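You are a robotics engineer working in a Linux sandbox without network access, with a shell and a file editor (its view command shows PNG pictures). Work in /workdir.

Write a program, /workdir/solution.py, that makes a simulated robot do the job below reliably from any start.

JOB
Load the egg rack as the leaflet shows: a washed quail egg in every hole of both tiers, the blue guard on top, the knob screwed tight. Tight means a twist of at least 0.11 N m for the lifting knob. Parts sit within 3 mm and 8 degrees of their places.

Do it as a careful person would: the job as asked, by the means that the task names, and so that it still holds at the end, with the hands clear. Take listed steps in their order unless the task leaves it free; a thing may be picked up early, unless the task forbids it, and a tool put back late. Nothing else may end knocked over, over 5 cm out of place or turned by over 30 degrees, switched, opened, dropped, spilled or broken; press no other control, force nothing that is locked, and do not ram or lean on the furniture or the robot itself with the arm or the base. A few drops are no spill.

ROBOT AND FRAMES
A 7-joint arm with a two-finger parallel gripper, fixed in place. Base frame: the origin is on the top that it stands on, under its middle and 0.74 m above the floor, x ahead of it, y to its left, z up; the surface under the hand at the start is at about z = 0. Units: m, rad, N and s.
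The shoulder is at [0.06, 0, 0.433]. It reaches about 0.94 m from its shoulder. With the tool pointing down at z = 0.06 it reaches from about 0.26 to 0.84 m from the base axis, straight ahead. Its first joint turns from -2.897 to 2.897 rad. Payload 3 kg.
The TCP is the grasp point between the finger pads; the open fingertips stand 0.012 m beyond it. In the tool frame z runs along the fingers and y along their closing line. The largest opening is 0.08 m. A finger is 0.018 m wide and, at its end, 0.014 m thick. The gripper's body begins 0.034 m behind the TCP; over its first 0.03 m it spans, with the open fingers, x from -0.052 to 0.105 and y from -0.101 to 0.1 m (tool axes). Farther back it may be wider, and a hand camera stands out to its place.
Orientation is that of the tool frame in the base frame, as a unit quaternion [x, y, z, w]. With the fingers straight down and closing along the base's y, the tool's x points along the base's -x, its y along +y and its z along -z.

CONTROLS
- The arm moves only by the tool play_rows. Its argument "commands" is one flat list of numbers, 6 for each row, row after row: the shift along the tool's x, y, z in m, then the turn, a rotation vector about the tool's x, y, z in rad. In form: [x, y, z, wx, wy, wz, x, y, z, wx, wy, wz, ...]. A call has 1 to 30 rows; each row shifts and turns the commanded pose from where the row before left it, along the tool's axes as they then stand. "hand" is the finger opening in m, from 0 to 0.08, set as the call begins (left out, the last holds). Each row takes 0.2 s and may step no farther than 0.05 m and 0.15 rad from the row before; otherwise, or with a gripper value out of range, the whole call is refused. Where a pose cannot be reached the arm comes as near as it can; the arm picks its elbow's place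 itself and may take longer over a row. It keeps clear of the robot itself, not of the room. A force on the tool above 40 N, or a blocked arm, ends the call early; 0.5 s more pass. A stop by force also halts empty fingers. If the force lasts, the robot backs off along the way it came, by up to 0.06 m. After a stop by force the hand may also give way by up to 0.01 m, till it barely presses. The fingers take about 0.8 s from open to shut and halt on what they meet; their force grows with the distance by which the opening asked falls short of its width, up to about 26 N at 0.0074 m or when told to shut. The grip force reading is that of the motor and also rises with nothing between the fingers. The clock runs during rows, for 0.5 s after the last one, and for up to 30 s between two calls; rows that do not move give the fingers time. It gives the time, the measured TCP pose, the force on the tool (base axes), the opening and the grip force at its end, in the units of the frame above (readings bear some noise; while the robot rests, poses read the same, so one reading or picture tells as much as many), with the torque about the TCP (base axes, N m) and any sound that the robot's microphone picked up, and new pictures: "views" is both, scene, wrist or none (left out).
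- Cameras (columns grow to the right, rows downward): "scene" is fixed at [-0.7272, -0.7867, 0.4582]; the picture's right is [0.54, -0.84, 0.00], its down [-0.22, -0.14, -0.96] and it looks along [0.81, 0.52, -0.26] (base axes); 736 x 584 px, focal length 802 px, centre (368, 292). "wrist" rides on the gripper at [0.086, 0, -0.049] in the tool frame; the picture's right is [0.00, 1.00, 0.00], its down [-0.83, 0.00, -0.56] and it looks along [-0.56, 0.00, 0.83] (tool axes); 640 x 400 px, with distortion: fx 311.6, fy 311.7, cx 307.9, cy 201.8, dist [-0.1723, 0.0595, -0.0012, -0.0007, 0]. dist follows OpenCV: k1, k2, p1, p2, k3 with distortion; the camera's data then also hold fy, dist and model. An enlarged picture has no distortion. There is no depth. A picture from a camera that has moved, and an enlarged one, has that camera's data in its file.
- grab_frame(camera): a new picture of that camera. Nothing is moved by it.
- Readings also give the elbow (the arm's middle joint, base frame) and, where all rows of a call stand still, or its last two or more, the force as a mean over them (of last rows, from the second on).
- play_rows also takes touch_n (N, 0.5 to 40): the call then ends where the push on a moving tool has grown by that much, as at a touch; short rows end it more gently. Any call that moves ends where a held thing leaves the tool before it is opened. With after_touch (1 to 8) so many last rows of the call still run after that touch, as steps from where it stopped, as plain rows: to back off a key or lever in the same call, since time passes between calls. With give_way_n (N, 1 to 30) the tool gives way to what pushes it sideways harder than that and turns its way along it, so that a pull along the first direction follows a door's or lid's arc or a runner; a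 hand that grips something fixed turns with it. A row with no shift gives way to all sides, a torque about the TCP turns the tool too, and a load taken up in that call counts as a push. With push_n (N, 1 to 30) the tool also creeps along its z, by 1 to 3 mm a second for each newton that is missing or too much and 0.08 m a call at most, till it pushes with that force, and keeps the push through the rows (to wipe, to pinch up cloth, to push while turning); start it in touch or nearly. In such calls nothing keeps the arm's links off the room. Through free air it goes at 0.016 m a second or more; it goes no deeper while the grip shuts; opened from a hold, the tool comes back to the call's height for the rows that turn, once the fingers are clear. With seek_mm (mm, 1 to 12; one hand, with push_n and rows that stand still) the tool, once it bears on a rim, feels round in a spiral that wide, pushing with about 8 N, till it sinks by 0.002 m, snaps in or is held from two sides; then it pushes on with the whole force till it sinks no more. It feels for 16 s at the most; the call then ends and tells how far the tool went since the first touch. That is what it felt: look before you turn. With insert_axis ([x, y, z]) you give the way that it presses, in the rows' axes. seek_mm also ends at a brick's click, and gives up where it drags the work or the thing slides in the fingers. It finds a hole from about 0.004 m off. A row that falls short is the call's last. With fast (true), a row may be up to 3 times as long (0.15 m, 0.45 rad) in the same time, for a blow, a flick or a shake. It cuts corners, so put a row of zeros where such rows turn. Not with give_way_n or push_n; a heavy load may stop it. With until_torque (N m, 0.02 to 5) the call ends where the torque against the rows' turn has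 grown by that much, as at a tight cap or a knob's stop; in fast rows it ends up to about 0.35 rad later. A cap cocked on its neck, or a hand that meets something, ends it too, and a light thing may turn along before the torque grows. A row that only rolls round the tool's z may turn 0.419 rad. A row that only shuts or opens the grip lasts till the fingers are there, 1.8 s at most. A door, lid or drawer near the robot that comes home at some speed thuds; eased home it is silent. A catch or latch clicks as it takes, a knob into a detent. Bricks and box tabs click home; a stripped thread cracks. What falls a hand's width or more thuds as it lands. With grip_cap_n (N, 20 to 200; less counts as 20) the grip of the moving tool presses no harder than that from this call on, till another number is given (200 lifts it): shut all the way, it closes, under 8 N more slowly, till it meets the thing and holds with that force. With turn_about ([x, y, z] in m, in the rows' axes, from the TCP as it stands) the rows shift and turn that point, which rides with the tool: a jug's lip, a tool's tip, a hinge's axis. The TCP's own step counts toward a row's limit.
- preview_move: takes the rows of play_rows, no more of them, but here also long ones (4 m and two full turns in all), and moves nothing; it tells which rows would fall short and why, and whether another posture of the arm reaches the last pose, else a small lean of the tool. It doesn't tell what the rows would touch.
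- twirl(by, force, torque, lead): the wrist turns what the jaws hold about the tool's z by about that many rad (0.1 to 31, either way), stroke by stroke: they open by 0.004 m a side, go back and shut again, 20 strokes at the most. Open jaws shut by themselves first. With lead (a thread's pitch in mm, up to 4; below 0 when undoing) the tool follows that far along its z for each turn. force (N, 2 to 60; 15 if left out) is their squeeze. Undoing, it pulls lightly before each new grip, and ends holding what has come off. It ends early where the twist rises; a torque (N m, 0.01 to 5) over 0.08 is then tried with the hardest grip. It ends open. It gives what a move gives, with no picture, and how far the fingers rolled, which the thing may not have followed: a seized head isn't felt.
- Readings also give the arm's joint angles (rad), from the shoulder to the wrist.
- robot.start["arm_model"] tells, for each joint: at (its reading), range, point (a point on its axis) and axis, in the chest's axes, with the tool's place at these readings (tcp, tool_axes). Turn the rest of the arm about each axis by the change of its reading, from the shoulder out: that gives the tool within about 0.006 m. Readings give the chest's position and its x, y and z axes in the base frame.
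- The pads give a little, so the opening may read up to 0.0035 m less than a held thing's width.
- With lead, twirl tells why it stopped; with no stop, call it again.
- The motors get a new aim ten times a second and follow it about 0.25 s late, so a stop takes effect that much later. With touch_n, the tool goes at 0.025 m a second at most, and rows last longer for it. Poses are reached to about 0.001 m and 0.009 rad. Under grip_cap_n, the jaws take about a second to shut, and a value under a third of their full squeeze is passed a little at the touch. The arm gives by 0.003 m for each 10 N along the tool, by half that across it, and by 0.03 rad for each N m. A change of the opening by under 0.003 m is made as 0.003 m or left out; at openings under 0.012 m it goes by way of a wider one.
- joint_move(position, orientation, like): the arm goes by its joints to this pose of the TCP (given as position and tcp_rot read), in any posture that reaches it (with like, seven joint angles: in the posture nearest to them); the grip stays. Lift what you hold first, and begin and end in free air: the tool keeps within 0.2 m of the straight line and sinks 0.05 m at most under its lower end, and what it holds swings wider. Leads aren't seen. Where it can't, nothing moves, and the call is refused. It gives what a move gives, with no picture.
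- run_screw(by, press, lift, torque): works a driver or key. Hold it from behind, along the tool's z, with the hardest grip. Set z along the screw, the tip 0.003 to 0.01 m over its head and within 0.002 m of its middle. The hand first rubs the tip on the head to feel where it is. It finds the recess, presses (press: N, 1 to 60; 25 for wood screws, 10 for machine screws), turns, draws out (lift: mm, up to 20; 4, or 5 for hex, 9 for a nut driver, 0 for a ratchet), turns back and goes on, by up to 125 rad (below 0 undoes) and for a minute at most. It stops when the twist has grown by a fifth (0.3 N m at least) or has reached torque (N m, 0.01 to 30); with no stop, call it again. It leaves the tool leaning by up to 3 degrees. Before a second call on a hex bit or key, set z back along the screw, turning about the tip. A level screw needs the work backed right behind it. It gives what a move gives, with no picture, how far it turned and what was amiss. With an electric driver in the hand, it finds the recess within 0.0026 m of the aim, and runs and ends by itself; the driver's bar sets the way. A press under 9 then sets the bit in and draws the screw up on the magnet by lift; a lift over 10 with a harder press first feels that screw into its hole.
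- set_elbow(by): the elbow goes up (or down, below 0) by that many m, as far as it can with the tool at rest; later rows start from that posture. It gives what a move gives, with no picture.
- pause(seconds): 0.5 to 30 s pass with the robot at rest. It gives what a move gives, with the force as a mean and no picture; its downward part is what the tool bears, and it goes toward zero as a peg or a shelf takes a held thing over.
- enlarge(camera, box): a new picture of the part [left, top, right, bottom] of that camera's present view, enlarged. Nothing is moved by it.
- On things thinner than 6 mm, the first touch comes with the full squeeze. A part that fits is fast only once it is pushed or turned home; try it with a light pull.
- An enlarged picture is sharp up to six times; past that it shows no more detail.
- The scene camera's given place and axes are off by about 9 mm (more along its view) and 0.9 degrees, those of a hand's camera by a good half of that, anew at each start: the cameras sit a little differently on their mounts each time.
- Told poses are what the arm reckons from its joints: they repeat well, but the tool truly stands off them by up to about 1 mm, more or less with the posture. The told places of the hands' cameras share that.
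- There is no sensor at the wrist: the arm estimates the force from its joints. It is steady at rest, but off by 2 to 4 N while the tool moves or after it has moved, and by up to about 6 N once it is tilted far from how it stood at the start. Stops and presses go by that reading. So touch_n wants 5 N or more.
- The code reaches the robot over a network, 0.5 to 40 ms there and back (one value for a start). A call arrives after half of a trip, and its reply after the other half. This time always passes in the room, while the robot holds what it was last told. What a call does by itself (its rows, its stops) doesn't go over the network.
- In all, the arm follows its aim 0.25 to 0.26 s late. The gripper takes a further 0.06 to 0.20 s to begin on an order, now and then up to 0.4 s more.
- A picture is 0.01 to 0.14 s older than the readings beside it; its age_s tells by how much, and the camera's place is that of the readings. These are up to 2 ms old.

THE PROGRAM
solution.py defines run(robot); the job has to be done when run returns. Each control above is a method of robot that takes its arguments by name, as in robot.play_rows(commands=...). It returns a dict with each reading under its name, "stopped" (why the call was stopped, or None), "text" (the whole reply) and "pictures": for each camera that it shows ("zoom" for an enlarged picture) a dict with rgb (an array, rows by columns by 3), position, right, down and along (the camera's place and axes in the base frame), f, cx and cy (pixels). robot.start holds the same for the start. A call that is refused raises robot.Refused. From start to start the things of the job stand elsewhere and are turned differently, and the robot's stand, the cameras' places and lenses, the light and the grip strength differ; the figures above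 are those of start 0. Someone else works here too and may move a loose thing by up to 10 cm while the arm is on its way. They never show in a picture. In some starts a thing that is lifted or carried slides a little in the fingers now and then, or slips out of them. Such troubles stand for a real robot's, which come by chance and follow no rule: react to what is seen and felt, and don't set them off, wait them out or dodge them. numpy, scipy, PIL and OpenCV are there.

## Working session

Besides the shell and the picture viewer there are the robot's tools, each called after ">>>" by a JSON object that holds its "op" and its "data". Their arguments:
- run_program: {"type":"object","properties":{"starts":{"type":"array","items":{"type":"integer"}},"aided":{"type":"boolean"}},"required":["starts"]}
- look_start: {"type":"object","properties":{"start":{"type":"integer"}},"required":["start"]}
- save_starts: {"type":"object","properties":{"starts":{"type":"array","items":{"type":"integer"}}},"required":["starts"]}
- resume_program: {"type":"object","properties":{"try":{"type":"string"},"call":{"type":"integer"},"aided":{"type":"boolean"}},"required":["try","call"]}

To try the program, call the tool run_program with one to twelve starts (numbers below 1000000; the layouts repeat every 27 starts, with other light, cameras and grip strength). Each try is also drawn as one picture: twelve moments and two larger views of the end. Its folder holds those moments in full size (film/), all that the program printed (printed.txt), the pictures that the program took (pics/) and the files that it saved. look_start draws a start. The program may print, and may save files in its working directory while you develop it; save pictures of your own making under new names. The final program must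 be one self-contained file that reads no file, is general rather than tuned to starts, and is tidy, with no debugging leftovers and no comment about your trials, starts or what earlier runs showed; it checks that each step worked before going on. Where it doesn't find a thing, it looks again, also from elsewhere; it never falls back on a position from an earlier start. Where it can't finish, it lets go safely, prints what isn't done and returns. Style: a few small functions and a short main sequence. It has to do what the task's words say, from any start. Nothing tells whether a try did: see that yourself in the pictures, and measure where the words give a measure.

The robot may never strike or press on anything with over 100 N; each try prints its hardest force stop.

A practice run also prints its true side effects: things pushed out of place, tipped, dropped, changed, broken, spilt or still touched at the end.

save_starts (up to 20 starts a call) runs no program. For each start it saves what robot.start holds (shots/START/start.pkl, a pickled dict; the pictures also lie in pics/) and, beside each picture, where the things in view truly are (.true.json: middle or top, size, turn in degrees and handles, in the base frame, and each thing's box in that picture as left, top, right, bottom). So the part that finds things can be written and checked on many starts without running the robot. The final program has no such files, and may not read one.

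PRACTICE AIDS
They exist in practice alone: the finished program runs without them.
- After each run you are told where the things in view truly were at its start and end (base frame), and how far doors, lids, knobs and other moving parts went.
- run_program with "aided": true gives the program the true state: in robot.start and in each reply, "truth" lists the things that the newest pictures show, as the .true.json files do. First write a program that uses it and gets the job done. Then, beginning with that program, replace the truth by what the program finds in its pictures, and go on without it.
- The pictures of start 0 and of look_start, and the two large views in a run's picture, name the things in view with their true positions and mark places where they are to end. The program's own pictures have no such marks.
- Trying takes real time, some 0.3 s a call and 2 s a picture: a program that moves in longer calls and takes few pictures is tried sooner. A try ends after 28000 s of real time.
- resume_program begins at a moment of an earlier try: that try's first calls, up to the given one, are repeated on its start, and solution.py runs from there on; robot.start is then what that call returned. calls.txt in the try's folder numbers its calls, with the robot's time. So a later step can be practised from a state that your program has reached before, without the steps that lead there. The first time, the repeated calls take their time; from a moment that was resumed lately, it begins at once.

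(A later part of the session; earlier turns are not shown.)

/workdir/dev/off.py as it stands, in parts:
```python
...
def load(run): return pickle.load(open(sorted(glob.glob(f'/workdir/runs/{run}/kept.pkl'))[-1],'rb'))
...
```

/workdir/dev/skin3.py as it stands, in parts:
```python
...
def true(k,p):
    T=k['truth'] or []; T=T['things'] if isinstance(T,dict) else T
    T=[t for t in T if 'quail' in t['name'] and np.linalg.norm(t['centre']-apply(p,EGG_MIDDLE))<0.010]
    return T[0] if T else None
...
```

>>> {"op": "resume_program", "data": {"try": "076_start365", "call": 733, "aided": true}}

```text
start 365: the program ran to its end; ended at 964 s after 5 calls; force stops 0; side effects: none; picture: runs/078_start365/film.png
truly, at the start (base frame, m): egg rack foot middle [0.37, 0.11, 0.067], turned -7.0 degrees; egg tier middle [0.225, -0.078, 0.027], turned -92.0 degrees; washed quail egg middle [0.214, 0.428, 0.03], turned -90.0 degrees; washed quail egg middle [0.214, 0.376, 0.03], turned 0.0 degrees; washed quail egg middle [0.214, 0.324, 0.03], turned 90.0 degrees; washed quail egg middle [0.214, 0.272, 0.03], turned 180.0 degrees; washed quail egg middle [0.266, 0.428, 0.03], turned -90.0 degrees; washed quail egg middle [0.266, 0.376, 0.03], turned 0.0 degrees; egg tier middle [0.221, -0.238, 0.027], turned -92.0 degrees; washed quail egg middle [0.266, 0.324, 0.03], turned 90.0 degrees; washed quail egg middle [0.266, 0.272, 0.03], turned 180.0 degrees; washed quail egg middle [0.318, 0.428, 0.03], turned -90.0 degrees; washed quail egg middle [0.318, 0.376, 0.03], turned 0.0 degrees; washed quail egg middle [0.318, 0.324, 0.03], turned 90.0 degrees; washed quail egg middle [0.318, 0.272, 0.03], turned 180.0 degrees; orange spacer middle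 [0.336, -0.192, 0.018], turned -43.0 degrees
truly, at the end (base frame, m): egg rack foot middle [0.369, 0.11, 0.067], turned -6.0 degrees; egg tier middle [0.369, 0.11, 0.089], turned -7.0 degrees; washed quail egg middle [0.345, 0.072, 0.036], turned 105.0 degrees; washed quail egg middle [0.349, 0.151, 0.036], turned 23.0 degrees; washed quail egg middle [0.394, 0.149, 0.035], turned 50.0 degrees; washed quail egg middle [0.341, 0.074, 0.084], turned 28.0 degrees; washed quail egg middle [0.324, 0.113, 0.036], turned -2.0 degrees; egg tier middle [0.369, 0.11, 0.041], turned 57.0 degrees; washed quail egg middle [0.416, 0.108, 0.036], turned 72.0 degrees; washed quail egg middle [0.324, 0.116, 0.085], turned -98.0 degrees; washed quail egg middle [0.351, 0.153, 0.085], turned 60.0 degrees; washed quail egg middle [0.397, 0.147, 0.084], turned 81.0 degrees; blue egg guard middle [0.369, 0.11, 0.114], turned -66.0 degrees; lifting knob middle [0.369, 0.11, 0.137], turned -88.0 degrees; green egg board middle [0.27, 0.349, 0.016], turned -90.0 degrees
eggs seen 12 tilts [3, 1, 3, 3, 2, 3, 3, 1, 4, 0, 2, 1] radius mm [44.9, 47.0]
others {('egg tier', 0.089, 0), ('blue egg gua', 0.114, 0), ('lifting knob', 0.137, 0), ('egg tier', 0.041, 0)}
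```

>>> {"op": "resume_program", "data": {"try": "076_start364", "call": 963, "aided": true}}

```text
start 364: the program ran to its end; ended at 1238 s after 5 calls; force stops 0; side effects: none; picture: runs/079_start364/film.png
truly, at the start (base frame, m): egg rack foot middle [0.518, 0.083, 0.067], turned -146.0 degrees; egg tier middle [0.319, 0.008, 0.027], turned -132.0 degrees; washed quail egg middle [0.666, 0.363, 0.03], turned -135.0 degrees; washed quail egg middle [0.629, 0.326, 0.03], turned -45.0 degrees; washed quail egg middle [0.593, 0.29, 0.03], turned 45.0 degrees; washed quail egg middle [0.556, 0.253, 0.03], turned 135.0 degrees; washed quail egg middle [0.703, 0.326, 0.03], turned -135.0 degrees; washed quail egg middle [0.666, 0.29, 0.03], turned -45.0 degrees; egg tier middle [0.212, -0.111, 0.027], turned -132.0 degrees; washed quail egg middle [0.629, 0.253, 0.03], turned 45.0 degrees; washed quail egg middle [0.593, 0.216, 0.03], turned 135.0 degrees; washed quail egg middle [0.74, 0.29, 0.03], turned -135.0 degrees; washed quail egg middle [0.703, 0.253, 0.03], turned -45.0 degrees; washed quail egg middle [0.666, 0.216, 0.03], turned 45.0 degrees; washed quail egg middle [0.629, 0.18, 0.03], turned 135.0 degrees; orange spacer middle [0.359, -0.204, 0.018], turned -20.0 degrees
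truly, at the end (base frame, m): egg rack foot middle [0.519, 0.083, 0.067], turned -146.0 degrees; egg tier middle [0.519, 0.083, 0.041], turned -87.0 degrees; washed quail egg middle [0.557, 0.108, 0.035], turned -92.0 degrees; washed quail egg middle [0.478, 0.104, 0.036], turned 156.0 degrees; washed quail egg middle [0.516, 0.129, 0.035], turned -3.0 degrees; egg tier middle [0.518, 0.083, 0.089], turned -88.0 degrees; washed quail egg middle [0.517, 0.129, 0.084], turned 35.0 degrees; washed quail egg middle [0.477, 0.104, 0.085], turned -153.0 degrees; washed quail egg middle [0.557, 0.108, 0.085], turned 117.0 degrees; blue egg guard middle [0.519, 0.083, 0.114], turned -86.0 degrees; lifting knob middle [0.519, 0.083, 0.137], turned -123.0 degrees; green egg board middle [0.65, 0.269, 0.016], turned -135.0 degrees
eggs seen 12 tilts [1, 1, 3, 1, 1, 4, 0, 3, 0, 3, 0, 3] radius mm [45.2, 47.2]
others {('egg tier', 0.041, 0), ('blue egg gua', 0.114, 0), ('egg tier', 0.089, 0), ('lifting knob', 0.137, 0)}
```

>>> {"op": "resume_program", "data": {"try": "076_start363", "call": 703, "aided": true}}

```text
start 363: the program ran to its end; ended at 962 s after 7 calls; force stops 0; side effects: none; picture: runs/080_start363/film.png
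truly, at the start (base frame, m): egg rack foot middle [0.275, 0.331, 0.067], turned -91.0 degrees; egg tier middle [0.238, 0.121, 0.027], turned -85.0 degrees; washed quail egg middle [0.214, 0.628, 0.03], turned -90.0 degrees; washed quail egg middle [0.214, 0.576, 0.03], turned 0.0 degrees; washed quail egg middle [0.214, 0.524, 0.03], turned 90.0 degrees; washed quail egg middle [0.214, 0.472, 0.03], turned 180.0 degrees; washed quail egg middle [0.266, 0.628, 0.03], turned -90.0 degrees; washed quail egg middle [0.266, 0.576, 0.03], turned 0.0 degrees; egg tier middle [0.252, -0.038, 0.027], turned -85.0 degrees; washed quail egg middle [0.266, 0.524, 0.03], turned 90.0 degrees; washed quail egg middle [0.266, 0.472, 0.03], turned 180.0 degrees; washed quail egg middle [0.318, 0.628, 0.03], turned -90.0 degrees; washed quail egg middle [0.318, 0.576, 0.03], turned 0.0 degrees; washed quail egg middle [0.318, 0.524, 0.03], turned 90.0 degrees; washed quail egg middle [0.318, 0.472, 0.03], turned 180.0 degrees; orange spacer middle [0.35, -0.071, 0.018], turned 101.0 degrees
truly, at the end (base frame, m): egg rack foot middle [0.275, 0.331, 0.067], turned -92.0 degrees; egg tier middle [0.276, 0.331, 0.089], turned -92.0 degrees; washed quail egg middle [0.235, 0.31, 0.084], turned 83.0 degrees; washed quail egg middle [0.316, 0.353, 0.036], turned -21.0 degrees; washed quail egg middle [0.235, 0.309, 0.036], turned -149.0 degrees; washed quail egg middle [0.274, 0.285, 0.035], turned 2.0 degrees; washed quail egg middle [0.274, 0.285, 0.085], turned 6.0 degrees; washed quail egg middle [0.277, 0.377, 0.035], turned 3.0 degrees; egg tier middle [0.276, 0.331, 0.041], turned -32.0 degrees; washed quail egg middle [0.237, 0.355, 0.035], turned 143.0 degrees; washed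 quail egg middle [0.314, 0.307, 0.036], turned 159.0 degrees; washed quail egg middle [0.316, 0.352, 0.084], turned -60.0 degrees; washed quail egg middle [0.278, 0.377, 0.084], turned 36.0 degrees; washed quail egg middle [0.237, 0.356, 0.085], turned 41.0 degrees; washed quail egg middle [0.314, 0.306, 0.084], turned 169.0 degrees; blue egg guard middle [0.276, 0.331, 0.114], turned -32.0 degrees
eggs seen 12 tilts [1, 3, 3, 0, 2, 4, 6, 2, 2, 1, 6, 4] radius mm [44.9, 46.5]
others {('egg tier', 0.041, 0), ('blue egg gua', 0.114, 0), ('egg tier', 0.089, 0), ('lifting knob', 0.137, 0)}
```

>>> {"op": "resume_program", "data": {"try": "076_start362", "call": 855, "aided": true}}

```text
start 362: the program ran to its end; ended at 1168 s after 7 calls; force stops 0; side effects: none; picture: runs/081_start362/film.png
truly, at the start (base frame, m): egg rack foot middle [0.339, -0.14, 0.067], turned -33.0 degrees; egg tier middle [0.134, -0.2, 0.027], turned -141.0 degrees; washed quail egg middle [0.454, 0.151, 0.03], turned -135.0 degrees; washed quail egg middle [0.417, 0.114, 0.03], turned -45.0 degrees; washed quail egg middle [0.381, 0.078, 0.03], turned 45.0 degrees; washed quail egg middle [0.344, 0.041, 0.03], turned 135.0 degrees; washed quail egg middle [0.491, 0.114, 0.03], turned -135.0 degrees; washed quail egg middle [0.454, 0.078, 0.03], turned -45.0 degrees; egg tier middle [0.01, -0.301, 0.027], turned -141.0 degrees; washed quail egg middle [0.417, 0.041, 0.03], turned 45.0 degrees; washed quail egg middle [0.38, 0.004, 0.03], turned 135.0 degrees; washed quail egg middle [0.527, 0.078, 0.03], turned -135.0 degrees; washed quail egg middle [0.491, 0.041, 0.03], turned -45.0 degrees; washed quail egg middle [0.454, 0.004, 0.03], turned 45.0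 degrees; washed quail egg middle [0.417, -0.032, 0.03], turned 135.0 degrees; orange spacer middle [0.125, -0.352, 0.018], turned 159.0 degrees
truly, at the end (base frame, m): egg rack foot middle [0.339, -0.14, 0.067], turned -31.0 degrees; egg tier middle [0.339, -0.14, 0.089], turned -92.0 degrees; washed quail egg middle [0.298, -0.161, 0.035], turned 107.0 degrees; washed quail egg middle [0.378, -0.165, 0.035], turned -21.0 degrees; washed quail egg middle [0.337, -0.186, 0.035], turned -21.0 degrees; washed quail egg middle [0.3, -0.116, 0.085], turned -23.0 degrees; washed quail egg middle [0.3, -0.115, 0.035], turned 65.0 degrees; washed quail egg middle [0.379, -0.119, 0.036], turned -44.0 degrees; egg tier middle [0.339, -0.14, 0.041], turned -152.0 degrees; washed quail egg middle [0.341, -0.094, 0.035], turned 68.0 degrees; washed quail egg middle [0.299, -0.162, 0.085], turned 116.0 degrees; washed quail egg middle [0.38, -0.119, 0.085], turned -126.0 degrees; washed quail egg middle [0.338, -0.186, 0.084], turned -9.0 degrees; washed quail egg middle [0.341, -0.094, 0.085], turned 117.0 degrees; washed quail egg middle [0.378, -0.165, 0.085], turned 177.0 degrees; blue egg guard middle [0.339, -0.14, 0.114], turned -153.0 degrees
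eggs seen 12 tilts [0, 4, 1, 1, 1, 0, 1, 3, 1, 4, 2, 1] radius mm [45.2, 46.3]
others {('egg tier', 0.089, 0), ('lifting knob', 0.137, 0), ('blue egg gua', 0.114, 0), ('egg tier', 0.041, 0)}
```

>>> {"op": "resume_program", "data": {"try": "076_start361", "call": 949, "aided": true}}

```text
start 361: the program ran to its end; ended at 1282 s after 9 calls; force stops 0; side effects: none; picture: runs/082_start361/film.png
truly, at the start (base frame, m): egg rack foot middle [0.385, 0.13, 0.067], turned 22.0 degrees; egg tier middle [0.228, -0.074, 0.027], turned -94.0 degrees; washed quail egg middle [0.214, 0.428, 0.03], turned -90.0 degrees; washed quail egg middle [0.214, 0.376, 0.03], turned 0.0 degrees; washed quail egg middle [0.214, 0.324, 0.03], turned 90.0 degrees; washed quail egg middle [0.214, 0.272, 0.03], turned 180.0 degrees; washed quail egg middle [0.266, 0.428, 0.03], turned -90.0 degrees; washed quail egg middle [0.266, 0.376, 0.03], turned 0.0 degrees; egg tier middle [0.217, -0.234, 0.027], turned -94.0 degrees; washed quail egg middle [0.266, 0.324, 0.03], turned 90.0 degrees; washed quail egg middle [0.266, 0.272, 0.03], turned 180.0 degrees; washed quail egg middle [0.318, 0.428, 0.03], turned -90.0 degrees; washed quail egg middle [0.318, 0.376, 0.03], turned 0.0 degrees; washed quail egg middle [0.318, 0.324, 0.03], turned 90.0 degrees; washed quail egg middle [0.318, 0.272, 0.03], turned 180.0 degrees; orange spacer middle [0.404, -0.219, 0.018], turned 19.0 degrees
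truly, at the end (base frame, m): egg rack foot middle [0.384, 0.13, 0.067], turned 25.0 degrees; egg tier middle [0.385, 0.129, 0.041], turned -39.0 degrees; washed quail egg middle [0.349, 0.159, 0.036], turned 60.0 degrees; washed quail egg middle [0.421, 0.101, 0.035], turned -45.0 degrees; washed quail egg middle [0.378, 0.084, 0.036], turned -17.0 degrees; washed quail egg middle [0.379, 0.084, 0.085], turned 46.0 degrees; washed quail egg middle [0.427, 0.146, 0.035], turned -139.0 degrees; washed quail egg middle [0.392, 0.175, 0.036], turned -6.0 degrees; egg tier middle [0.385, 0.129, 0.089], turned 83.0 degrees; washed quail egg middle [0.342, 0.113, 0.036], turned 128.0 degrees; washed quail egg middle [0.342, 0.111, 0.084], turned -66.0 degrees; washed quail egg middle [0.421, 0.102, 0.084], turned -103.0 degrees; washed quail egg middle [0.348, 0.157, 0.085], turned 52.0 degrees; washed quail egg middle [0.39, 0.175, 0.084], turned 120.0 degrees; washed quail egg middle [0.427, 0.148, 0.084], turned -146.0 degrees; blue egg guard middle [0.385, 0.13, 0.114], turned -37.0 degrees
eggs seen 12 tilts [1, 0, 4, 1, 4, 1, 1, 1, 4, 3, 5, 1] radius mm [45.0, 47.0]
others {('lifting knob', 0.137, 0), ('blue egg gua', 0.114, 0), ('egg tier', 0.041, 0), ('egg tier', 0.089, 0)}
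```

>>> {"op": "resume_program", "data": {"try": "076_start360", "call": 785, "aided": true}}

```text
start 360: the program ran to its end; ended at 1059 s after 5 calls; force stops 0; side effects: none; picture: runs/083_start360/film.png
truly, at the start (base frame, m): egg rack foot middle [0.376, -0.063, 0.067], turned -135.0 degrees; egg tier middle [0.213, -0.148, 0.027], turned -138.0 degrees; washed quail egg middle [0.527, 0.225, 0.03], turned -136.0 degrees; washed quail egg middle [0.49, 0.189, 0.03], turned -46.0 degrees; washed quail egg middle [0.453, 0.153, 0.03], turned 44.0 degrees; washed quail egg middle [0.416, 0.117, 0.03], turned 134.0 degrees; washed quail egg middle [0.564, 0.188, 0.03], turned -136.0 degrees; washed quail egg middle [0.526, 0.152, 0.03], turned -46.0 degrees; egg tier middle [0.094, -0.255, 0.027], turned -138.0 degrees; washed quail egg middle [0.489, 0.116, 0.03], turned 44.0 degrees; washed quail egg middle [0.452, 0.08, 0.03], turned 134.0 degrees; washed quail egg middle [0.6, 0.151, 0.03], turned -136.0 degrees; washed quail egg middle [0.563, 0.115, 0.03], turned -46.0 degrees; washed quail egg middle [0.526, 0.079, 0.03], turned 44.0 degrees; washed quail egg middle [0.488, 0.042, 0.03], turned 134.0 degrees; orange spacer middle [0.233, -0.306, 0.018], turned -82.0 degrees
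truly, at the end (base frame, m): egg rack foot middle [0.375, -0.063, 0.067], turned -135.0 degrees; egg tier middle [0.375, -0.064, 0.089], turned -136.0 degrees; washed quail egg middle [0.408, -0.031, 0.035], turned -34.0 degrees; washed quail egg middle [0.331, -0.051, 0.036], turned -123.0 degrees; washed quail egg middle [0.331, -0.051, 0.085], turned 65.0 degrees; egg tier middle [0.375, -0.063, 0.041], turned -76.0 degrees; washed quail egg middle [0.364, -0.018, 0.035], turned 94.0 degrees; washed quail egg middle [0.42, -0.076, 0.036], turned -156.0 degrees; washed quail egg middle [0.408, -0.032, 0.084], turned -147.0 degrees; washed quail egg middle [0.42, -0.076, 0.084], turned -3.0 degrees; washed quail egg middle [0.364, -0.019, 0.084], turned 172.0 degrees; blue egg guard middle [0.375, -0.063, 0.114], turned -136.0 degrees; lifting knob middle [0.375, -0.063, 0.137], turned 43.0 degrees; green egg board middle [0.511, 0.13, 0.016], turned -136.0 degrees
eggs seen 12 tilts [0, 2, 6, 1, 1, 0, 1, 2, 0, 1, 2, 4] radius mm [45.3, 46.8]
others {('egg tier', 0.041, 0), ('egg tier', 0.089, 0), ('blue egg gua', 0.114, 0), ('lifting knob', 0.137, 0)}
```

>>> {"op": "resume_program", "data": {"try": "076_start359", "call": 906, "aided": true}}

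```text
start 359: the program ran to its end; ended at 1162 s after 7 calls; force stops 0; side effects: none; picture: runs/084_start359/film.png
truly, at the start (base frame, m): egg rack foot middle [0.327, -0.157, 0.067], turned 135.0 degrees; egg tier middle [0.131, -0.214, 0.027], turned -141.0 degrees; washed quail egg middle [0.458, 0.152, 0.03], turned -136.0 degrees; washed quail egg middle [0.421, 0.116, 0.03], turned -46.0 degrees; washed quail egg middle [0.383, 0.08, 0.03], turned 44.0 degrees; washed quail egg middle [0.345, 0.044, 0.03], turned 134.0 degrees; washed quail egg middle [0.494, 0.115, 0.03], turned -136.0 degrees; washed quail egg middle [0.457, 0.079, 0.03], turned -46.0 degrees; egg tier middle [0.007, -0.315, 0.027], turned -141.0 degrees; washed quail egg middle [0.419, 0.043, 0.03], turned 44.0 degrees; washed quail egg middle [0.382, 0.007, 0.03], turned 134.0 degrees; washed quail egg middle [0.53, 0.078, 0.03], turned -136.0 degrees; washed quail egg middle [0.493, 0.041, 0.03], turned -46.0 degrees; washed quail egg middle [0.455, 0.006, 0.03], turned 44.0 degrees; washed quail egg middle [0.418, -0.031, 0.03], turned 134.0 degrees; orange spacer middle [0.116, -0.414, 0.018], turned 19.0 degrees
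truly, at the end (base frame, m): egg rack foot middle [0.327, -0.156, 0.067], turned 135.0 degrees; egg tier middle [0.327, -0.156, 0.089], turned -45.0 degrees; washed quail egg middle [0.315, -0.201, 0.036], turned 155.0 degrees; washed quail egg middle [0.282, -0.168, 0.035], turned 175.0 degrees; washed quail egg middle [0.359, -0.189, 0.036], turned 66.0 degrees; washed quail egg middle [0.283, -0.168, 0.084], turned -9.0 degrees; washed quail egg middle [0.339, -0.112, 0.035], turned -99.0 degrees; washed quail egg middle [0.295, -0.123, 0.036], turned 136.0 degrees; egg tier middle [0.327, -0.156, 0.041], turned -46.0 degrees; washed quail egg middle [0.372, -0.145, 0.036], turned 15.0 degrees; washed quail egg middle [0.294, -0.124, 0.084], turned -103.0 degrees; washed quail egg middle [0.339, -0.112, 0.085], turned -76.0 degrees; washed quail egg middle [0.315, -0.201, 0.085], turned -74.0 degrees; washed quail egg middle [0.371, -0.144, 0.085], turned 67.0 degrees; washed quail egg middle [0.359, -0.189, 0.084], turned -141.0 degrees; blue egg guard middle [0.327, -0.156, 0.114], turned -106.0 degrees
eggs seen 12 tilts [2, 0, 4, 2, 4, 0, 1, 1, 3, 1, 4, 4] radius mm [45.6, 46.6]
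others {('lifting knob', 0.137, 0), ('orange space', 0.065, 0), ('egg tier', 0.089, 0), ('blue egg gua', 0.114, 0), ('egg tier', 0.041, 0)}
```

>>> {"op": "resume_program", "data": {"try": "076_start358", "call": 778, "aided": true}}

```text
start 358: the program ran to its end; ended at 1029 s after 7 calls; force stops 0; side effects: none; picture: runs/085_start358/film.png
truly, at the start (base frame, m): egg rack foot middle [0.347, 0.12, 0.067], turned -80.0 degrees; egg tier middle [0.254, -0.071, 0.027], turned -92.0 degrees; washed quail egg middle [0.214, 0.428, 0.03], turned -90.0 degrees; washed quail egg middle [0.214, 0.376, 0.03], turned 0.0 degrees; washed quail egg middle [0.214, 0.324, 0.03], turned 90.0 degrees; washed quail egg middle [0.214, 0.272, 0.03], turned 180.0 degrees; washed quail egg middle [0.266, 0.428, 0.03], turned -90.0 degrees; washed quail egg middle [0.266, 0.376, 0.03], turned 0.0 degrees; egg tier middle [0.247, -0.23, 0.027], turned -92.0 degrees; washed quail egg middle [0.266, 0.324, 0.03], turned 90.0 degrees; washed quail egg middle [0.266, 0.272, 0.03], turned 180.0 degrees; washed quail egg middle [0.318, 0.428, 0.03], turned -90.0 degrees; washed quail egg middle [0.318, 0.376, 0.03], turned 0.0 degrees; washed quail egg middle [0.318, 0.324, 0.03], turned 90.0 degrees; washed quail egg middle [0.318, 0.272, 0.03], turned 180.0 degrees; orange spacer middle [0.41, -0.281, 0.018], turned 116.0 degrees
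truly, at the end (base frame, m): egg rack foot middle [0.346, 0.12, 0.067], turned -80.0 degrees; egg tier middle [0.347, 0.12, 0.089], turned -20.0 degrees; washed quail egg middle [0.354, 0.075, 0.035], turned 164.0 degrees; washed quail egg middle [0.389, 0.104, 0.035], turned -59.0 degrees; washed quail egg middle [0.355, 0.075, 0.084], turned 65.0 degrees; washed quail egg middle [0.311, 0.091, 0.035], turned 35.0 degrees; washed quail egg middle [0.303, 0.136, 0.036], turned 13.0 degrees; egg tier middle [0.346, 0.12, 0.041], turned 39.0 degrees; washed quail egg middle [0.339, 0.166, 0.036], turned 101.0 degrees; washed quail egg middle [0.312, 0.091, 0.084], turned 12.0 degrees; washed quail egg middle [0.39, 0.105, 0.084], turned -67.0 degrees; washed quail egg middle [0.303, 0.136, 0.084], turned 108.0 degrees; washed quail egg middle [0.338, 0.166, 0.085], turned 142.0 degrees; washed quail egg middle [0.382, 0.15, 0.085], turned 0.0 degrees; blue egg guard middle [0.347, 0.12, 0.114], turned -20.0 degrees; lifting knob middle [0.346, 0.12, 0.137], turned -23.0 degrees
eggs seen 12 tilts [1, 0, 0, 4, 3, 1, 1, 1, 4, 3, 1, 2] radius mm [44.7, 46.9]
others {('lifting knob', 0.137, 0), ('blue egg gua', 0.114, 0), ('egg tier', 0.041, 0), ('egg tier', 0.089, 0)}
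```

>>> {"op": "resume_program", "data": {"try": "076_start357", "call": 854, "aided": true}}

```text
start 357: the program ran to its end; ended at 1124 s after 7 calls; force stops 0; side effects: none; picture: runs/086_start357/film.png
truly, at the start (base frame, m): egg rack foot middle [0.382, 0.089, 0.067], turned 91.0 degrees; egg tier middle [0.253, -0.092, 0.027], turned -89.0 degrees; washed quail egg middle [0.214, 0.378, 0.03], turned -90.0 degrees; washed quail egg middle [0.214, 0.326, 0.03], turned 0.0 degrees; washed quail egg middle [0.214, 0.274, 0.03], turned 90.0 degrees; washed quail egg middle [0.214, 0.222, 0.03], turned 180.0 degrees; washed quail egg middle [0.266, 0.378, 0.03], turned -90.0 degrees; washed quail egg middle [0.266, 0.326, 0.03], turned 0.0 degrees; egg tier middle [0.255, -0.252, 0.027], turned -89.0 degrees; washed quail egg middle [0.266, 0.274, 0.03], turned 90.0 degrees; washed quail egg middle [0.266, 0.222, 0.03], turned 180.0 degrees; washed quail egg middle [0.318, 0.378, 0.03], turned -90.0 degrees; washed quail egg middle [0.318, 0.326, 0.03], turned 0.0 degrees; washed quail egg middle [0.318, 0.274, 0.03], turned 90.0 degrees; washed quail egg middle [0.318, 0.222, 0.03], turned 180.0 degrees; orange spacer middle [0.375, -0.193, 0.018], turned -1.0 degrees
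truly, at the end (base frame, m): egg rack foot middle [0.349, 0.097, 0.067], turned 88.0 degrees; egg tier middle [0.349, 0.097, 0.089], turned -93.0 degrees; washed quail egg middle [0.347, 0.051, 0.036], turned 149.0 degrees; washed quail egg middle [0.31, 0.122, 0.036], turned 40.0 degrees; washed quail egg middle [0.346, 0.051, 0.085], turned -35.0 degrees; washed quail egg middle [0.351, 0.143, 0.085], turned 159.0 degrees; washed quail egg middle [0.309, 0.076, 0.035], turned 33.0 degrees; washed quail egg middle [0.351, 0.143, 0.035], turned -6.0 degrees; egg tier middle [0.349, 0.097, 0.041], turned -92.0 degrees; washed quail egg middle [0.39, 0.118, 0.036], turned 9.0 degrees; washed quail egg middle [0.388, 0.073, 0.036], turned 161.0 degrees; washed quail egg middle [0.308, 0.076, 0.085], turned 146.0 degrees; washed quail egg middle [0.31, 0.122, 0.085], turned 97.0 degrees; washed quail egg middle [0.387, 0.072, 0.085], turned 109.0 degrees; washed quail egg middle [0.39, 0.117, 0.084], turned 119.0 degrees; blue egg guard middle [0.349, 0.097, 0.114], turned -93.0 degrees
eggs seen 12 tilts [1, 1, 0, 4, 2, 3, 2, 3, 4, 4, 3, 2] radius mm [45.2, 46.3]
others {('orange space', 0.065, 0), ('blue egg gua', 0.114, 0), ('lifting knob', 0.137, 0), ('egg tier', 0.089, 0), ('egg tier', 0.041, 0)}
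```

```bash
cd /workdir && cp dev/final_d.py solution.py && cmp solution.py runs/076_start366/solution.py && python3 -c "import ast;ast.parse(open('solution.py').read());print('restored')"; for s in 075_start344 075_start346 075_start350 076_start355 076_start356 076_start357 076_start361 076_start362; do echo "$s: $(grep grab_frame runs/$s/calls.txt | awk '{printf "%s(%ds) ", $1,$2}')"; done; ls runs/076_start362/pics | head -20; ls runs/076_start362/pics | wc -l
```

```text
restored
075_start344: 4(4s) 7(7s) 10(9s) 13(12s) 16(15s) 49(73s) 52(76s) 55(80s) 58(84s) 83(119s) 349(436s) 353(441s) 356(443s) 760(1036s) 
075_start346: 4(4s) 7(7s) 10(10s) 13(13s) 16(16s) 47(67s) 50(70s) 53(73s) 56(77s) 80(105s) 566(653s) 569(656s) 572(659s) 749(1002s) 
075_start350: 4(5s) 7(8s) 10(10s) 13(13s) 16(16s) 47(73s) 50(76s) 53(79s) 56(83s) 87(118s) 90(121s) 93(125s) 425(510s) 428(513s) 431(516s) 867(1146s) 
076_start355: 4(4s) 7(7s) 10(10s) 13(13s) 16(16s) 50(79s) 53(82s) 56(85s) 59(88s) 83(115s) 746(902s) 749(905s) 752(908s) 899(1218s) 
076_start356: 4(5s) 7(7s) 10(10s) 13(13s) 16(16s) 52(78s) 55(81s) 58(84s) 61(88s) 90(120s) 93(123s) 96(126s) 117(156s) 120(159s) 123(162s) 783(1048s) 
076_start357: 4(4s) 7(7s) 10(10s) 13(13s) 16(16s) 47(67s) 50(70s) 53(73s) 56(77s) 69(89s) 99(131s) 111(142s) 114(146s) 117(148s) 855(1113s) 
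076_start361: 4(4s) 7(7s) 10(10s) 13(13s) 16(16s) 45(69s) 48(73s) 51(75s) 54(80s) 84(115s) 87(118s) 90(122s) 950(1267s) 
076_start362: 4(5s) 7(8s) 10(10s) 13(13s) 16(16s) 52(79s) 55(82s) 58(85s) 61(89s) 641(752s) 644(755s) 647(758s) 663(783s) 666(787s) 669(790s) 695(833s) 698(837s) 701(839s) 856(1157s) 
000_scene.json
000_scene.png
000_wrist.json
000_wrist.png
005_wrist.json
005_wrist.png
008_wrist.json
008_wrist.png
012_wrist.json
012_wrist.png
015_wrist.json
015_wrist.png
019_wrist.json
019_wrist.png
028_zoom.json
028_zoom.png
035_zoom.json
035_zoom.png
042_zoom.json
042_zoom.png
288
```

```bash
cd /workdir && cat > dev/around.py <<'E'
import sys,glob,os
from PIL import Image, ImageDraw
# for each (run, first extra wide picture index): the 3 pictures before and the 3 from it on
rows=[]
for a in sys.argv[1:]:
    run,idx=a.split(':'); idx=int(idx)
    ps=sorted(glob.glob('/workdir/runs/%s/pics/*.png'%run),key=lambda p:int(os.path.basename(p).split('_')[0]))
    wide=[k for k,p in enumerate(ps) if p.endswith('wrist.png')][1:]
    k=wide[idx]; rows.append((run,ps[k-3:k+3]))
W,H=320,200
im=Image.new('RGB',(6*W,len(rows)*H))
for r,(run,ps) in enumerate(rows):
    for c,p in enumerate(ps):
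        q=Image.open(p).convert('RGB'); q.thumbnail((W,H)); ImageDraw.Draw(q).text((3,3),run[-3:]+' '+os.path.basename(p),fill=(255,255,0)); im.paste(q,(c*W,r*H))
im.save('/workdir/v/a.png')
E
python3 dev/around.py 076_start362:9 076_start362:12 076_start362:15 076_start355:10 075_start346:10 075_start344:10
```

```text
(no output)
```

View /workdir/v/a.png

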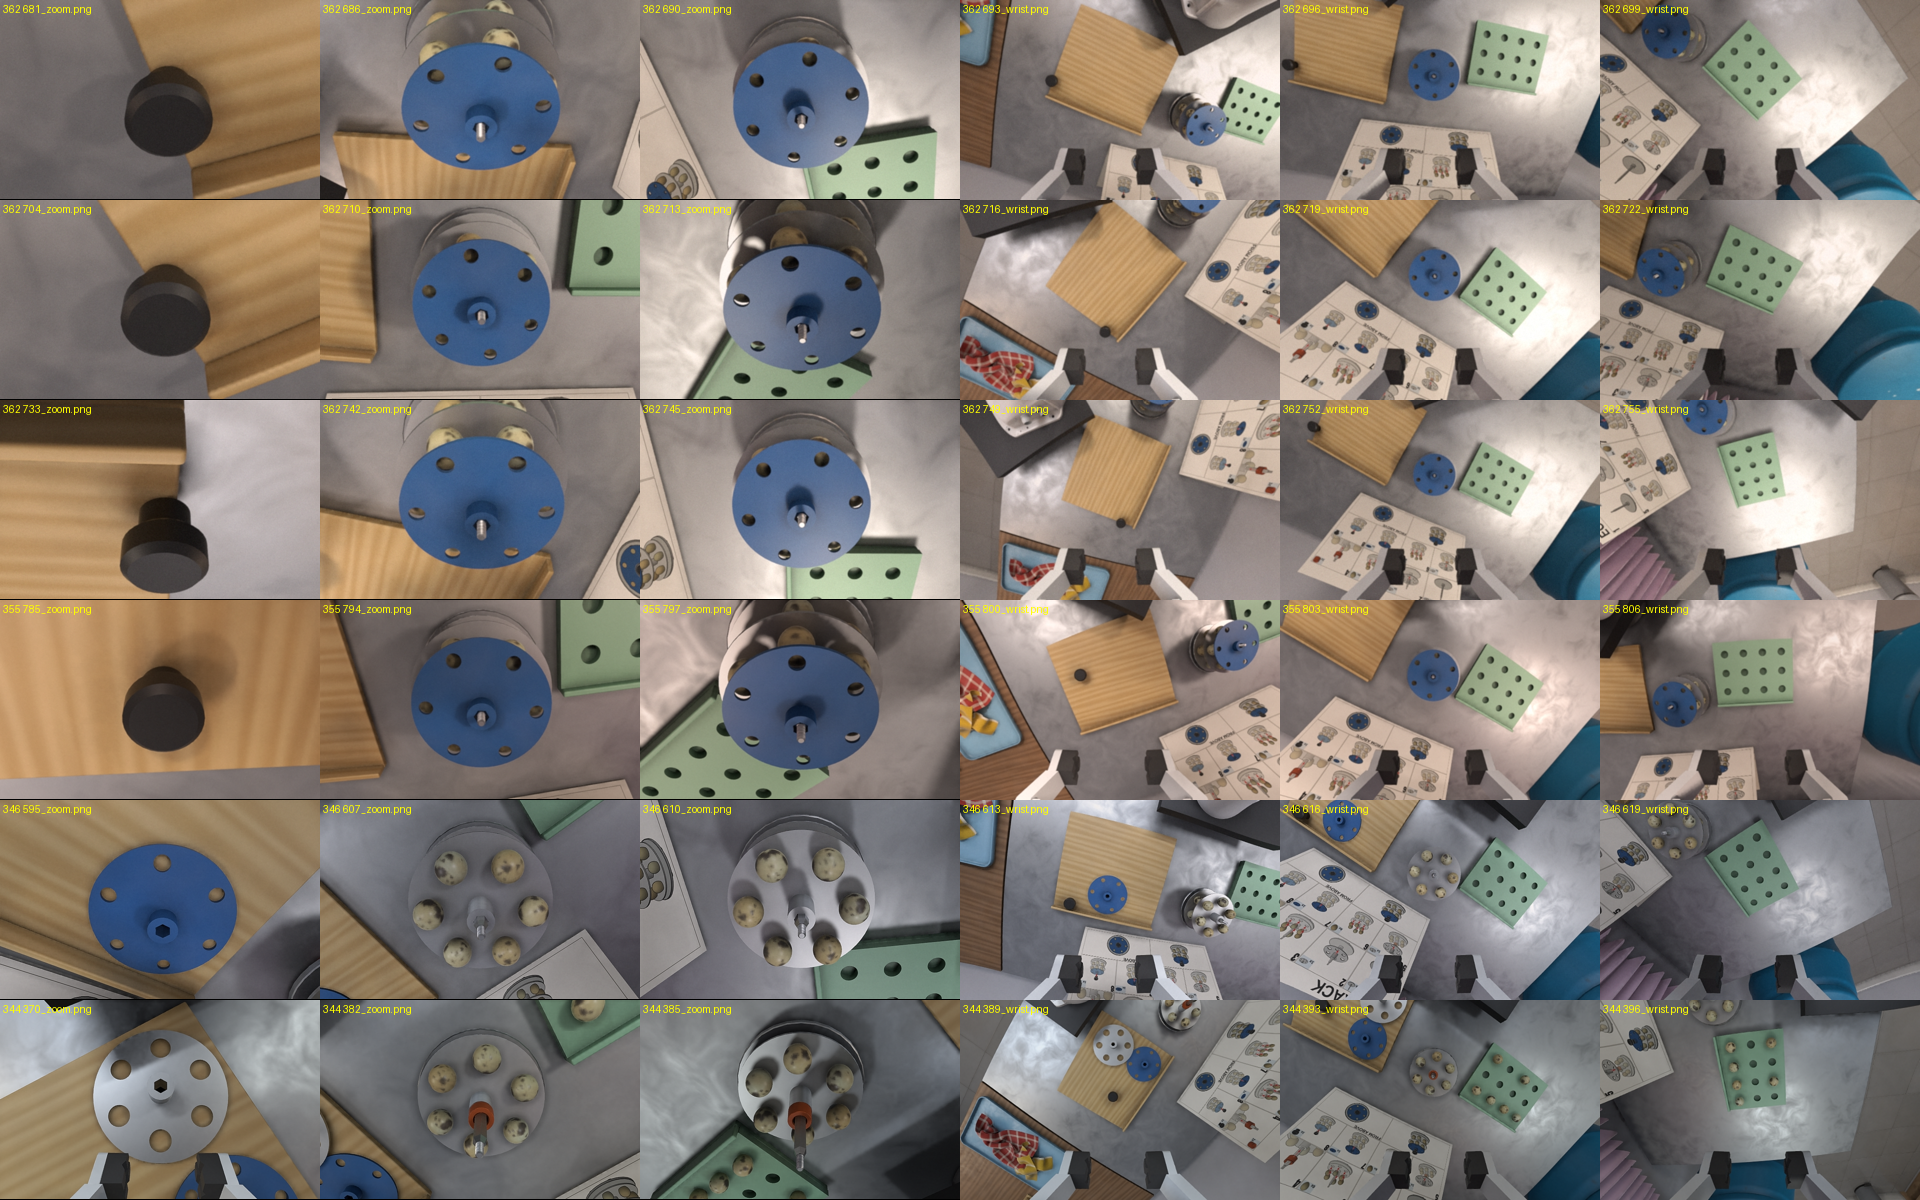

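```bash
cd /workdir && sed -n 622,720p runs/076_start362/calls.txt | awk '{printf "%s:%s:%s  ", $1,$2,$4} NR%6==0{print ""}'; echo; ls shots | tr '\n' ' '; echo; for s in 11 38; do ls shots/$s/pics 2>/dev/null; done; python3 - <<'E'
import json,glob
for f in glob.glob('/workdir/shots/11/pics/*.true.json'):
    d=json.load(open(f))
    d=d if isinstance(d,list) else d.get('things',d)
    for t in d:
        if any(w in str(t.get('name')) for w in ('knob','tier board')): print(f[-22:],t)
E
```

```text
622:725.0:play_rows  623:725.7:play_rows  624:726.7:pause  625:726.7:enlarge  626:729.7:joint_move  627:731.5:joint_move  
628:732.6:pause  629:732.6:enlarge  630:737.2:pause  631:738.4:joint_move  632:742.0:joint_move  633:743.0:pause  
634:743.0:enlarge  635:745.5:joint_move  636:747.8:joint_move  637:748.8:pause  638:748.9:enlarge  639:751.6:joint_move  
640:752.6:pause  641:752.6:grab_frame  642:754.6:joint_move  643:755.6:pause  644:755.6:grab_frame  645:757.4:joint_move  
646:758.4:pause  647:758.4:grab_frame  648:761.0:joint_move  649:763.1:joint_move  650:764.2:joint_move  651:765.2:pause  
652:765.2:enlarge  653:769.7:pause  654:770.9:joint_move  655:773.0:joint_move  656:774.0:pause  657:774.0:enlarge  
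658:777.6:joint_move  659:778.6:pause  660:778.6:enlarge  661:782.8:joint_move  662:783.8:pause  663:783.8:grab_frame  
664:786.3:joint_move  665:787.3:pause  666:787.3:grab_frame  667:789.1:joint_move  668:790.1:pause  669:790.1:grab_frame  
670:792.6:joint_move  671:794.7:joint_move  672:795.8:joint_move  673:796.8:pause  674:796.9:enlarge  675:801.3:pause  
676:802.6:joint_move  677:806.7:joint_move  678:807.8:joint_move  679:808.8:pause  680:808.8:enlarge  681:813.3:pause  
682:814.6:joint_move  683:816.4:joint_move  684:818.4:joint_move  685:820.2:joint_move  686:822.1:joint_move  687:823.1:pause  
688:823.2:enlarge  689:827.5:joint_move  690:828.5:pause  691:828.5:enlarge  692:830.7:joint_move  693:832.6:joint_move  
694:833.6:pause  695:833.6:grab_frame  696:836.1:joint_move  697:837.1:pause  698:837.1:grab_frame  699:838.8:joint_move  
700:839.8:pause  701:839.8:grab_frame  702:842.2:joint_move  703:844.3:joint_move  704:845.4:joint_move  705:846.4:pause  
706:846.4:enlarge  707:849.9:preview_move  708:851.2:play_rows  709:853.1:play_rows  710:854.0:play_rows  711:856.0:play_rows  
712:857.2:joint_move  713:859.8:joint_move  714:862.3:joint_move  715:863.4:pause  716:863.4:enlarge  717:864.6:pause  
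718:864.6:enlarge  719:866.3:play_rows  720:867.2:play_rows  
0 1 10 11 12 13 14 15 16 17 18 19 2 20 21 22 225 228 23 24 25 26 27 28 3 4 5 54 6 7 8 9 
000_scene.json
000_scene.png
000_scene.true.json
000_wrist.json
000_wrist.png
000_wrist.true.json
```

```bash
cd /workdir && python3 - <<'E'
import glob,os
from PIL import Image, ImageDraw
ps=sorted(glob.glob('/workdir/runs/076_start362/pics/*.png'),key=lambda p:int(os.path.basename(p).split('_')[0]))
n=lambda p:int(os.path.basename(p).split('_')[0])
wide=[p for p in ps if p.endswith('wrist.png')]
sel=[wide[6]]+[p for p in ps if n(p) in (681,693,704,716,733,749)]+[p for p in ps if 755<n(p)<785][:2]
W,H=640,400
im=Image.new('RGB',(3*W,3*H))
for k,p in enumerate(sel[:9]):
    q=Image.open(p).convert('RGB'); q.thumbnail((W,H)); ImageDraw.Draw(q).text((3,3),os.path.basename(p),fill=(255,255,0)); im.paste(q,(k%3*W,k//3*H))
im.save('/workdir/v/a.png')
E
```

```text
(no output)
```

View /workdir/v/a.png

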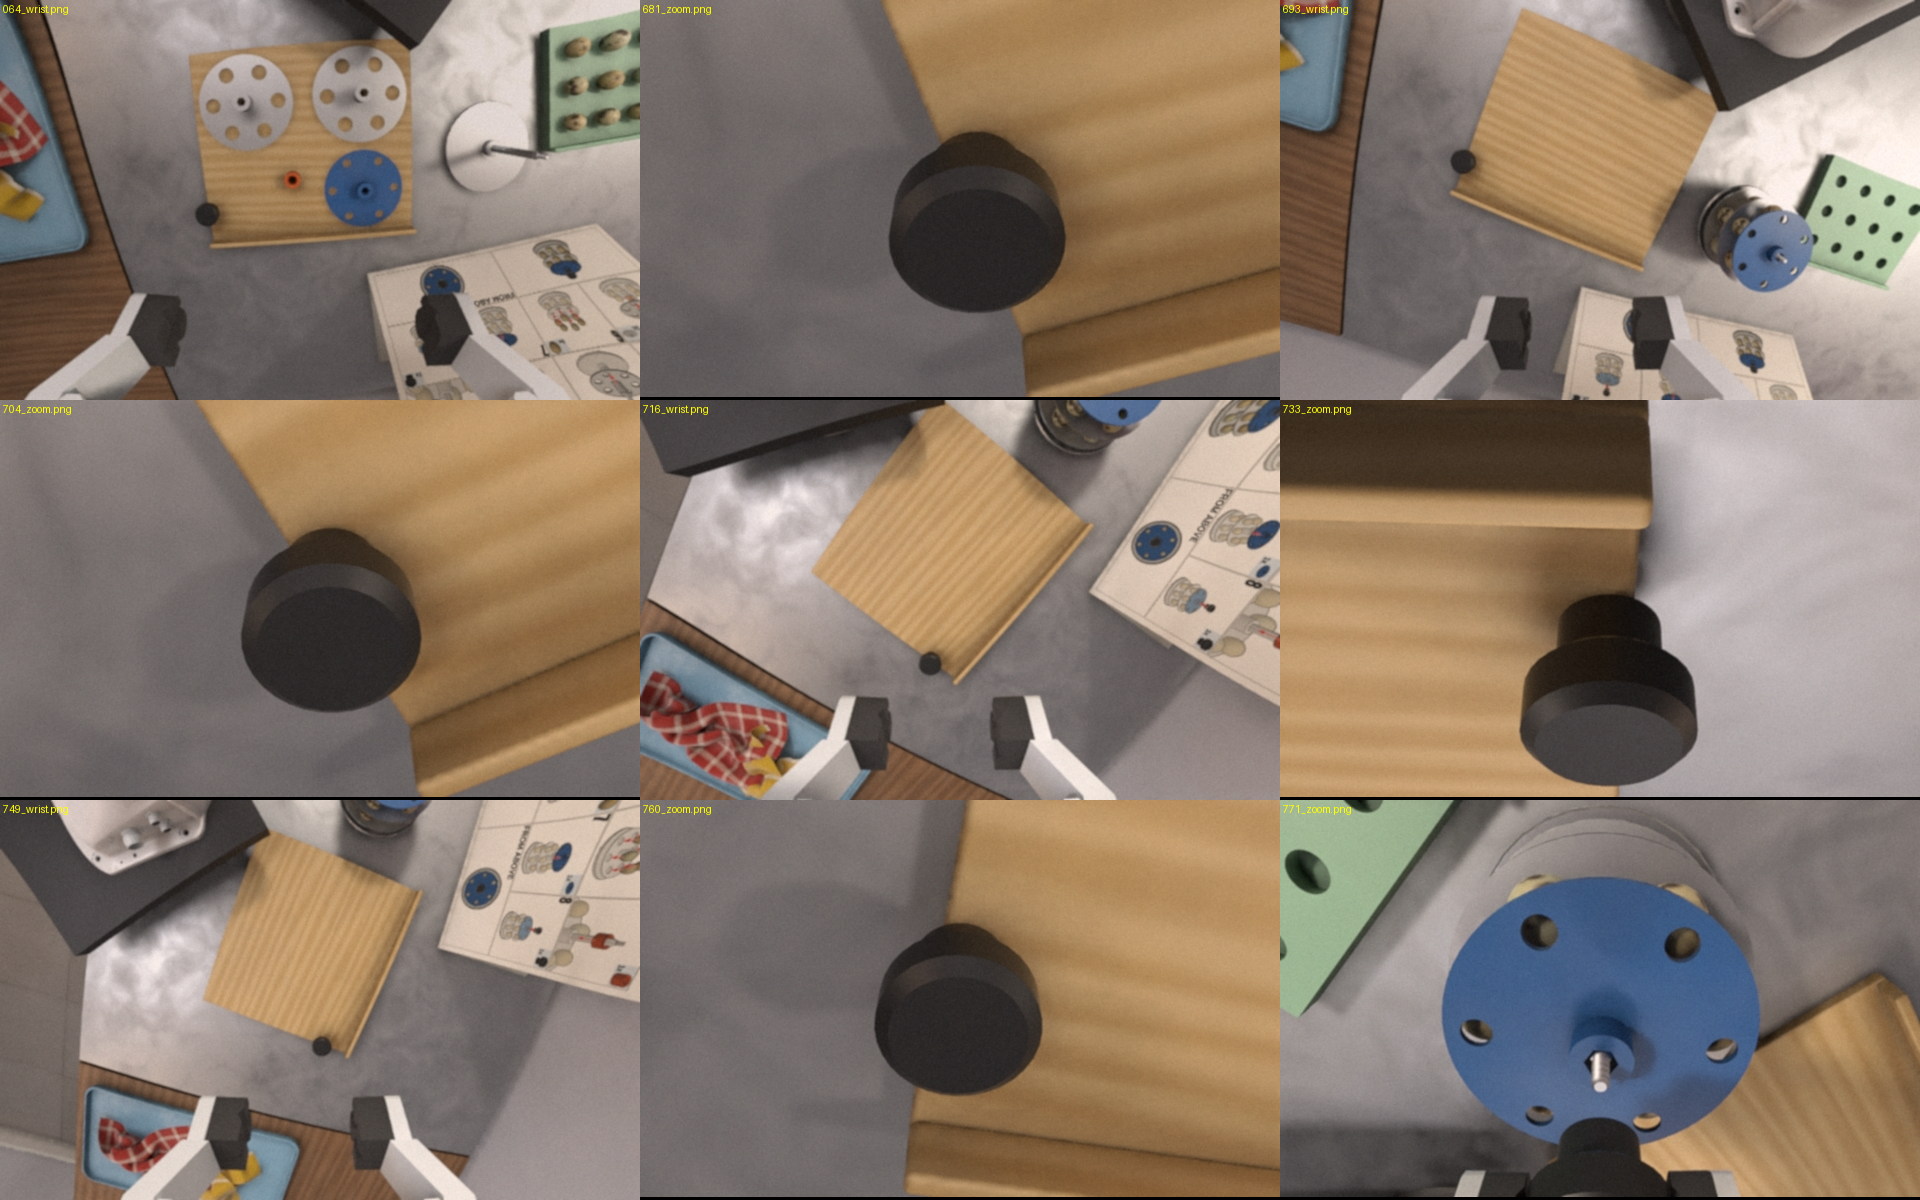

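```bash
cd /workdir && python3 - <<'E'
import json,glob,numpy as np
for s in sorted(glob.glob('/workdir/shots/*'),key=lambda p:int(p.split('/')[-1])):
    T={}
    for f in glob.glob(s+'/pics/*.true.json'):
        d=json.load(open(f)); d=d if isinstance(d,list) else next(v for v in d.values() if isinstance(v,list) and v and isinstance(v[0],dict))
        for t in d: T[t['name']]=t
    if 'tier board' in T:
        b=T['tier board']; a=np.radians(b['yaw']); R=np.array([[np.cos(a),np.sin(a)],[-np.sin(a),np.cos(a)]])
        print(s.split('/')[-1], b.get('size'), {n[-6:]:np.round(R@(np.array(T[n]['centre'])-b['centre'])[:2],3).tolist() for n in ('lifting knob','orange spacer') if n in T})
E
cat runs/076_start362/pics/681_zoom.json | head -c 900; echo; sed -n 1,40p dev/mock.py
```

```text
{"position": [0.0219, -0.386, 0.1553], "right": [0.9404, 0.3401, -0.0013], "down": [0.2825, -0.7789, 0.5599], "along": [0.1894, -0.5269, -0.8285], "f": 761.1, "cx": 336.3, "cy": 246.1, "age_s": 0.016}
# mock.py RUN... : control flow and planning on a kinematic robot, vision stubbed by the run's logged stock
exec(open('/workdir/dev/off.py').read())
import re,os
VERB=os.environ.get('V')
def log(*a):
    s=' '.join(map(fmt,a))
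    if VERB or a[0] in('TROUBLE','!','  route','room') : print('   ',s)
    if a[0]=='grasp' and len(a)>4: OUT.append('%s%.1f/%d'%(a[1][0],a[2],round(a[8])))
def keep(*a): pass
class Mock:
    class Refused(Exception): pass
    def __init__(s,run):
        s.start=load(run)['start']; s.m=Arm(Fake(s.start)); s.q=s.m.joints; s.w=0.08; s.held=None; s.calls=0; s.things=[]; seen={}
        for l in open(f'/workdir/runs/{run}/log.txt'):
            g=re.match(r' *(\d+) +(scenery|stock|search) ([a-z ]+?) (?:[\d.]+ )?\((\S+) (\S+) (\S+) y(\S+)',l)
            if not g: continue
            p=upright((float(g[4])/1e3,float(g[5])/1e3),float(g[6])/1e3,float(g[7])*DEG)
            if g[2]=='scenery' or g[3]=='rack' and 'rack' not in seen: seen[g[3]]=p
            if g[2]=='stock' and len(s.things)<17: s.things.append([g[3],p])
        s.things+=[[k,v] for k,v in seen.items()]
    def tool(s): return s.m.forward(s.q[None])[0][0]
    def reply(s,stopped=None,text=''):
        s.calls+=1; T=s.tool(); pic=s.start['pictures']['wrist']
        if s.held: s.held[0][1]=T@s.held[1]
        return {'position':T[:3,3],'tcp_rot':Rotation.from_matrix(T[:3,:3]).as_quat(),'joint angles':s.q,'grip_width':s.w,'wrist_force':[0,0,0],'ft_torque':[0,0,getattr(s,'tq',0)],'stopped':stopped,'text':text,'pictures':{'wrist':pic,'zoom':pic}}
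    def follow(s,commands):
        T,q,ok=s.tool(),s.q,True
        for r in np.reshape(commands,(-1,6)):
            T=T@frame(r[:3],r[3:]); j,a=s.m.inverse(T[None],q[None],7,0.2); q=j[0]; ok=ok and a[0]
        return q,ok
    def play_rows(s,commands,hand=None,**k):
        if hand==0:
            near=[t for t in s.things if t[0] in('egg','tier','guard','spacer','knob') and np.linalg.norm(apply(t[1],SH[t[0]].height*.7*UP)-s.tool()[:3,3])<0.02]
            near=near or [t for t in s.things if t[0]=='rack' and np.linalg.norm(apply(t[1],0.055*UP)-s.tool()[:3,3])<0.02]
            s.w=(0.01 if near[0][0]=='rack' else SH[near[0][0]].width-0.001) if near else 0
            if near: s.held=(near[0],inv(s.tool())@near[0][1])
        elif hand is not None:
            if s.held and s.held[0][0]=='knob' and s.held[0][1][2,3]>0.1: s.held[0][1][2,3]=max(0.122,s.held[0][1][2,3])
            s.w=hand; s.held=None; s.tq=0
        if s.held and s.held[0][0]=='knob' and k=={} and hand is None and 0.11<s.held[0][1][2,3]<0.13:
```

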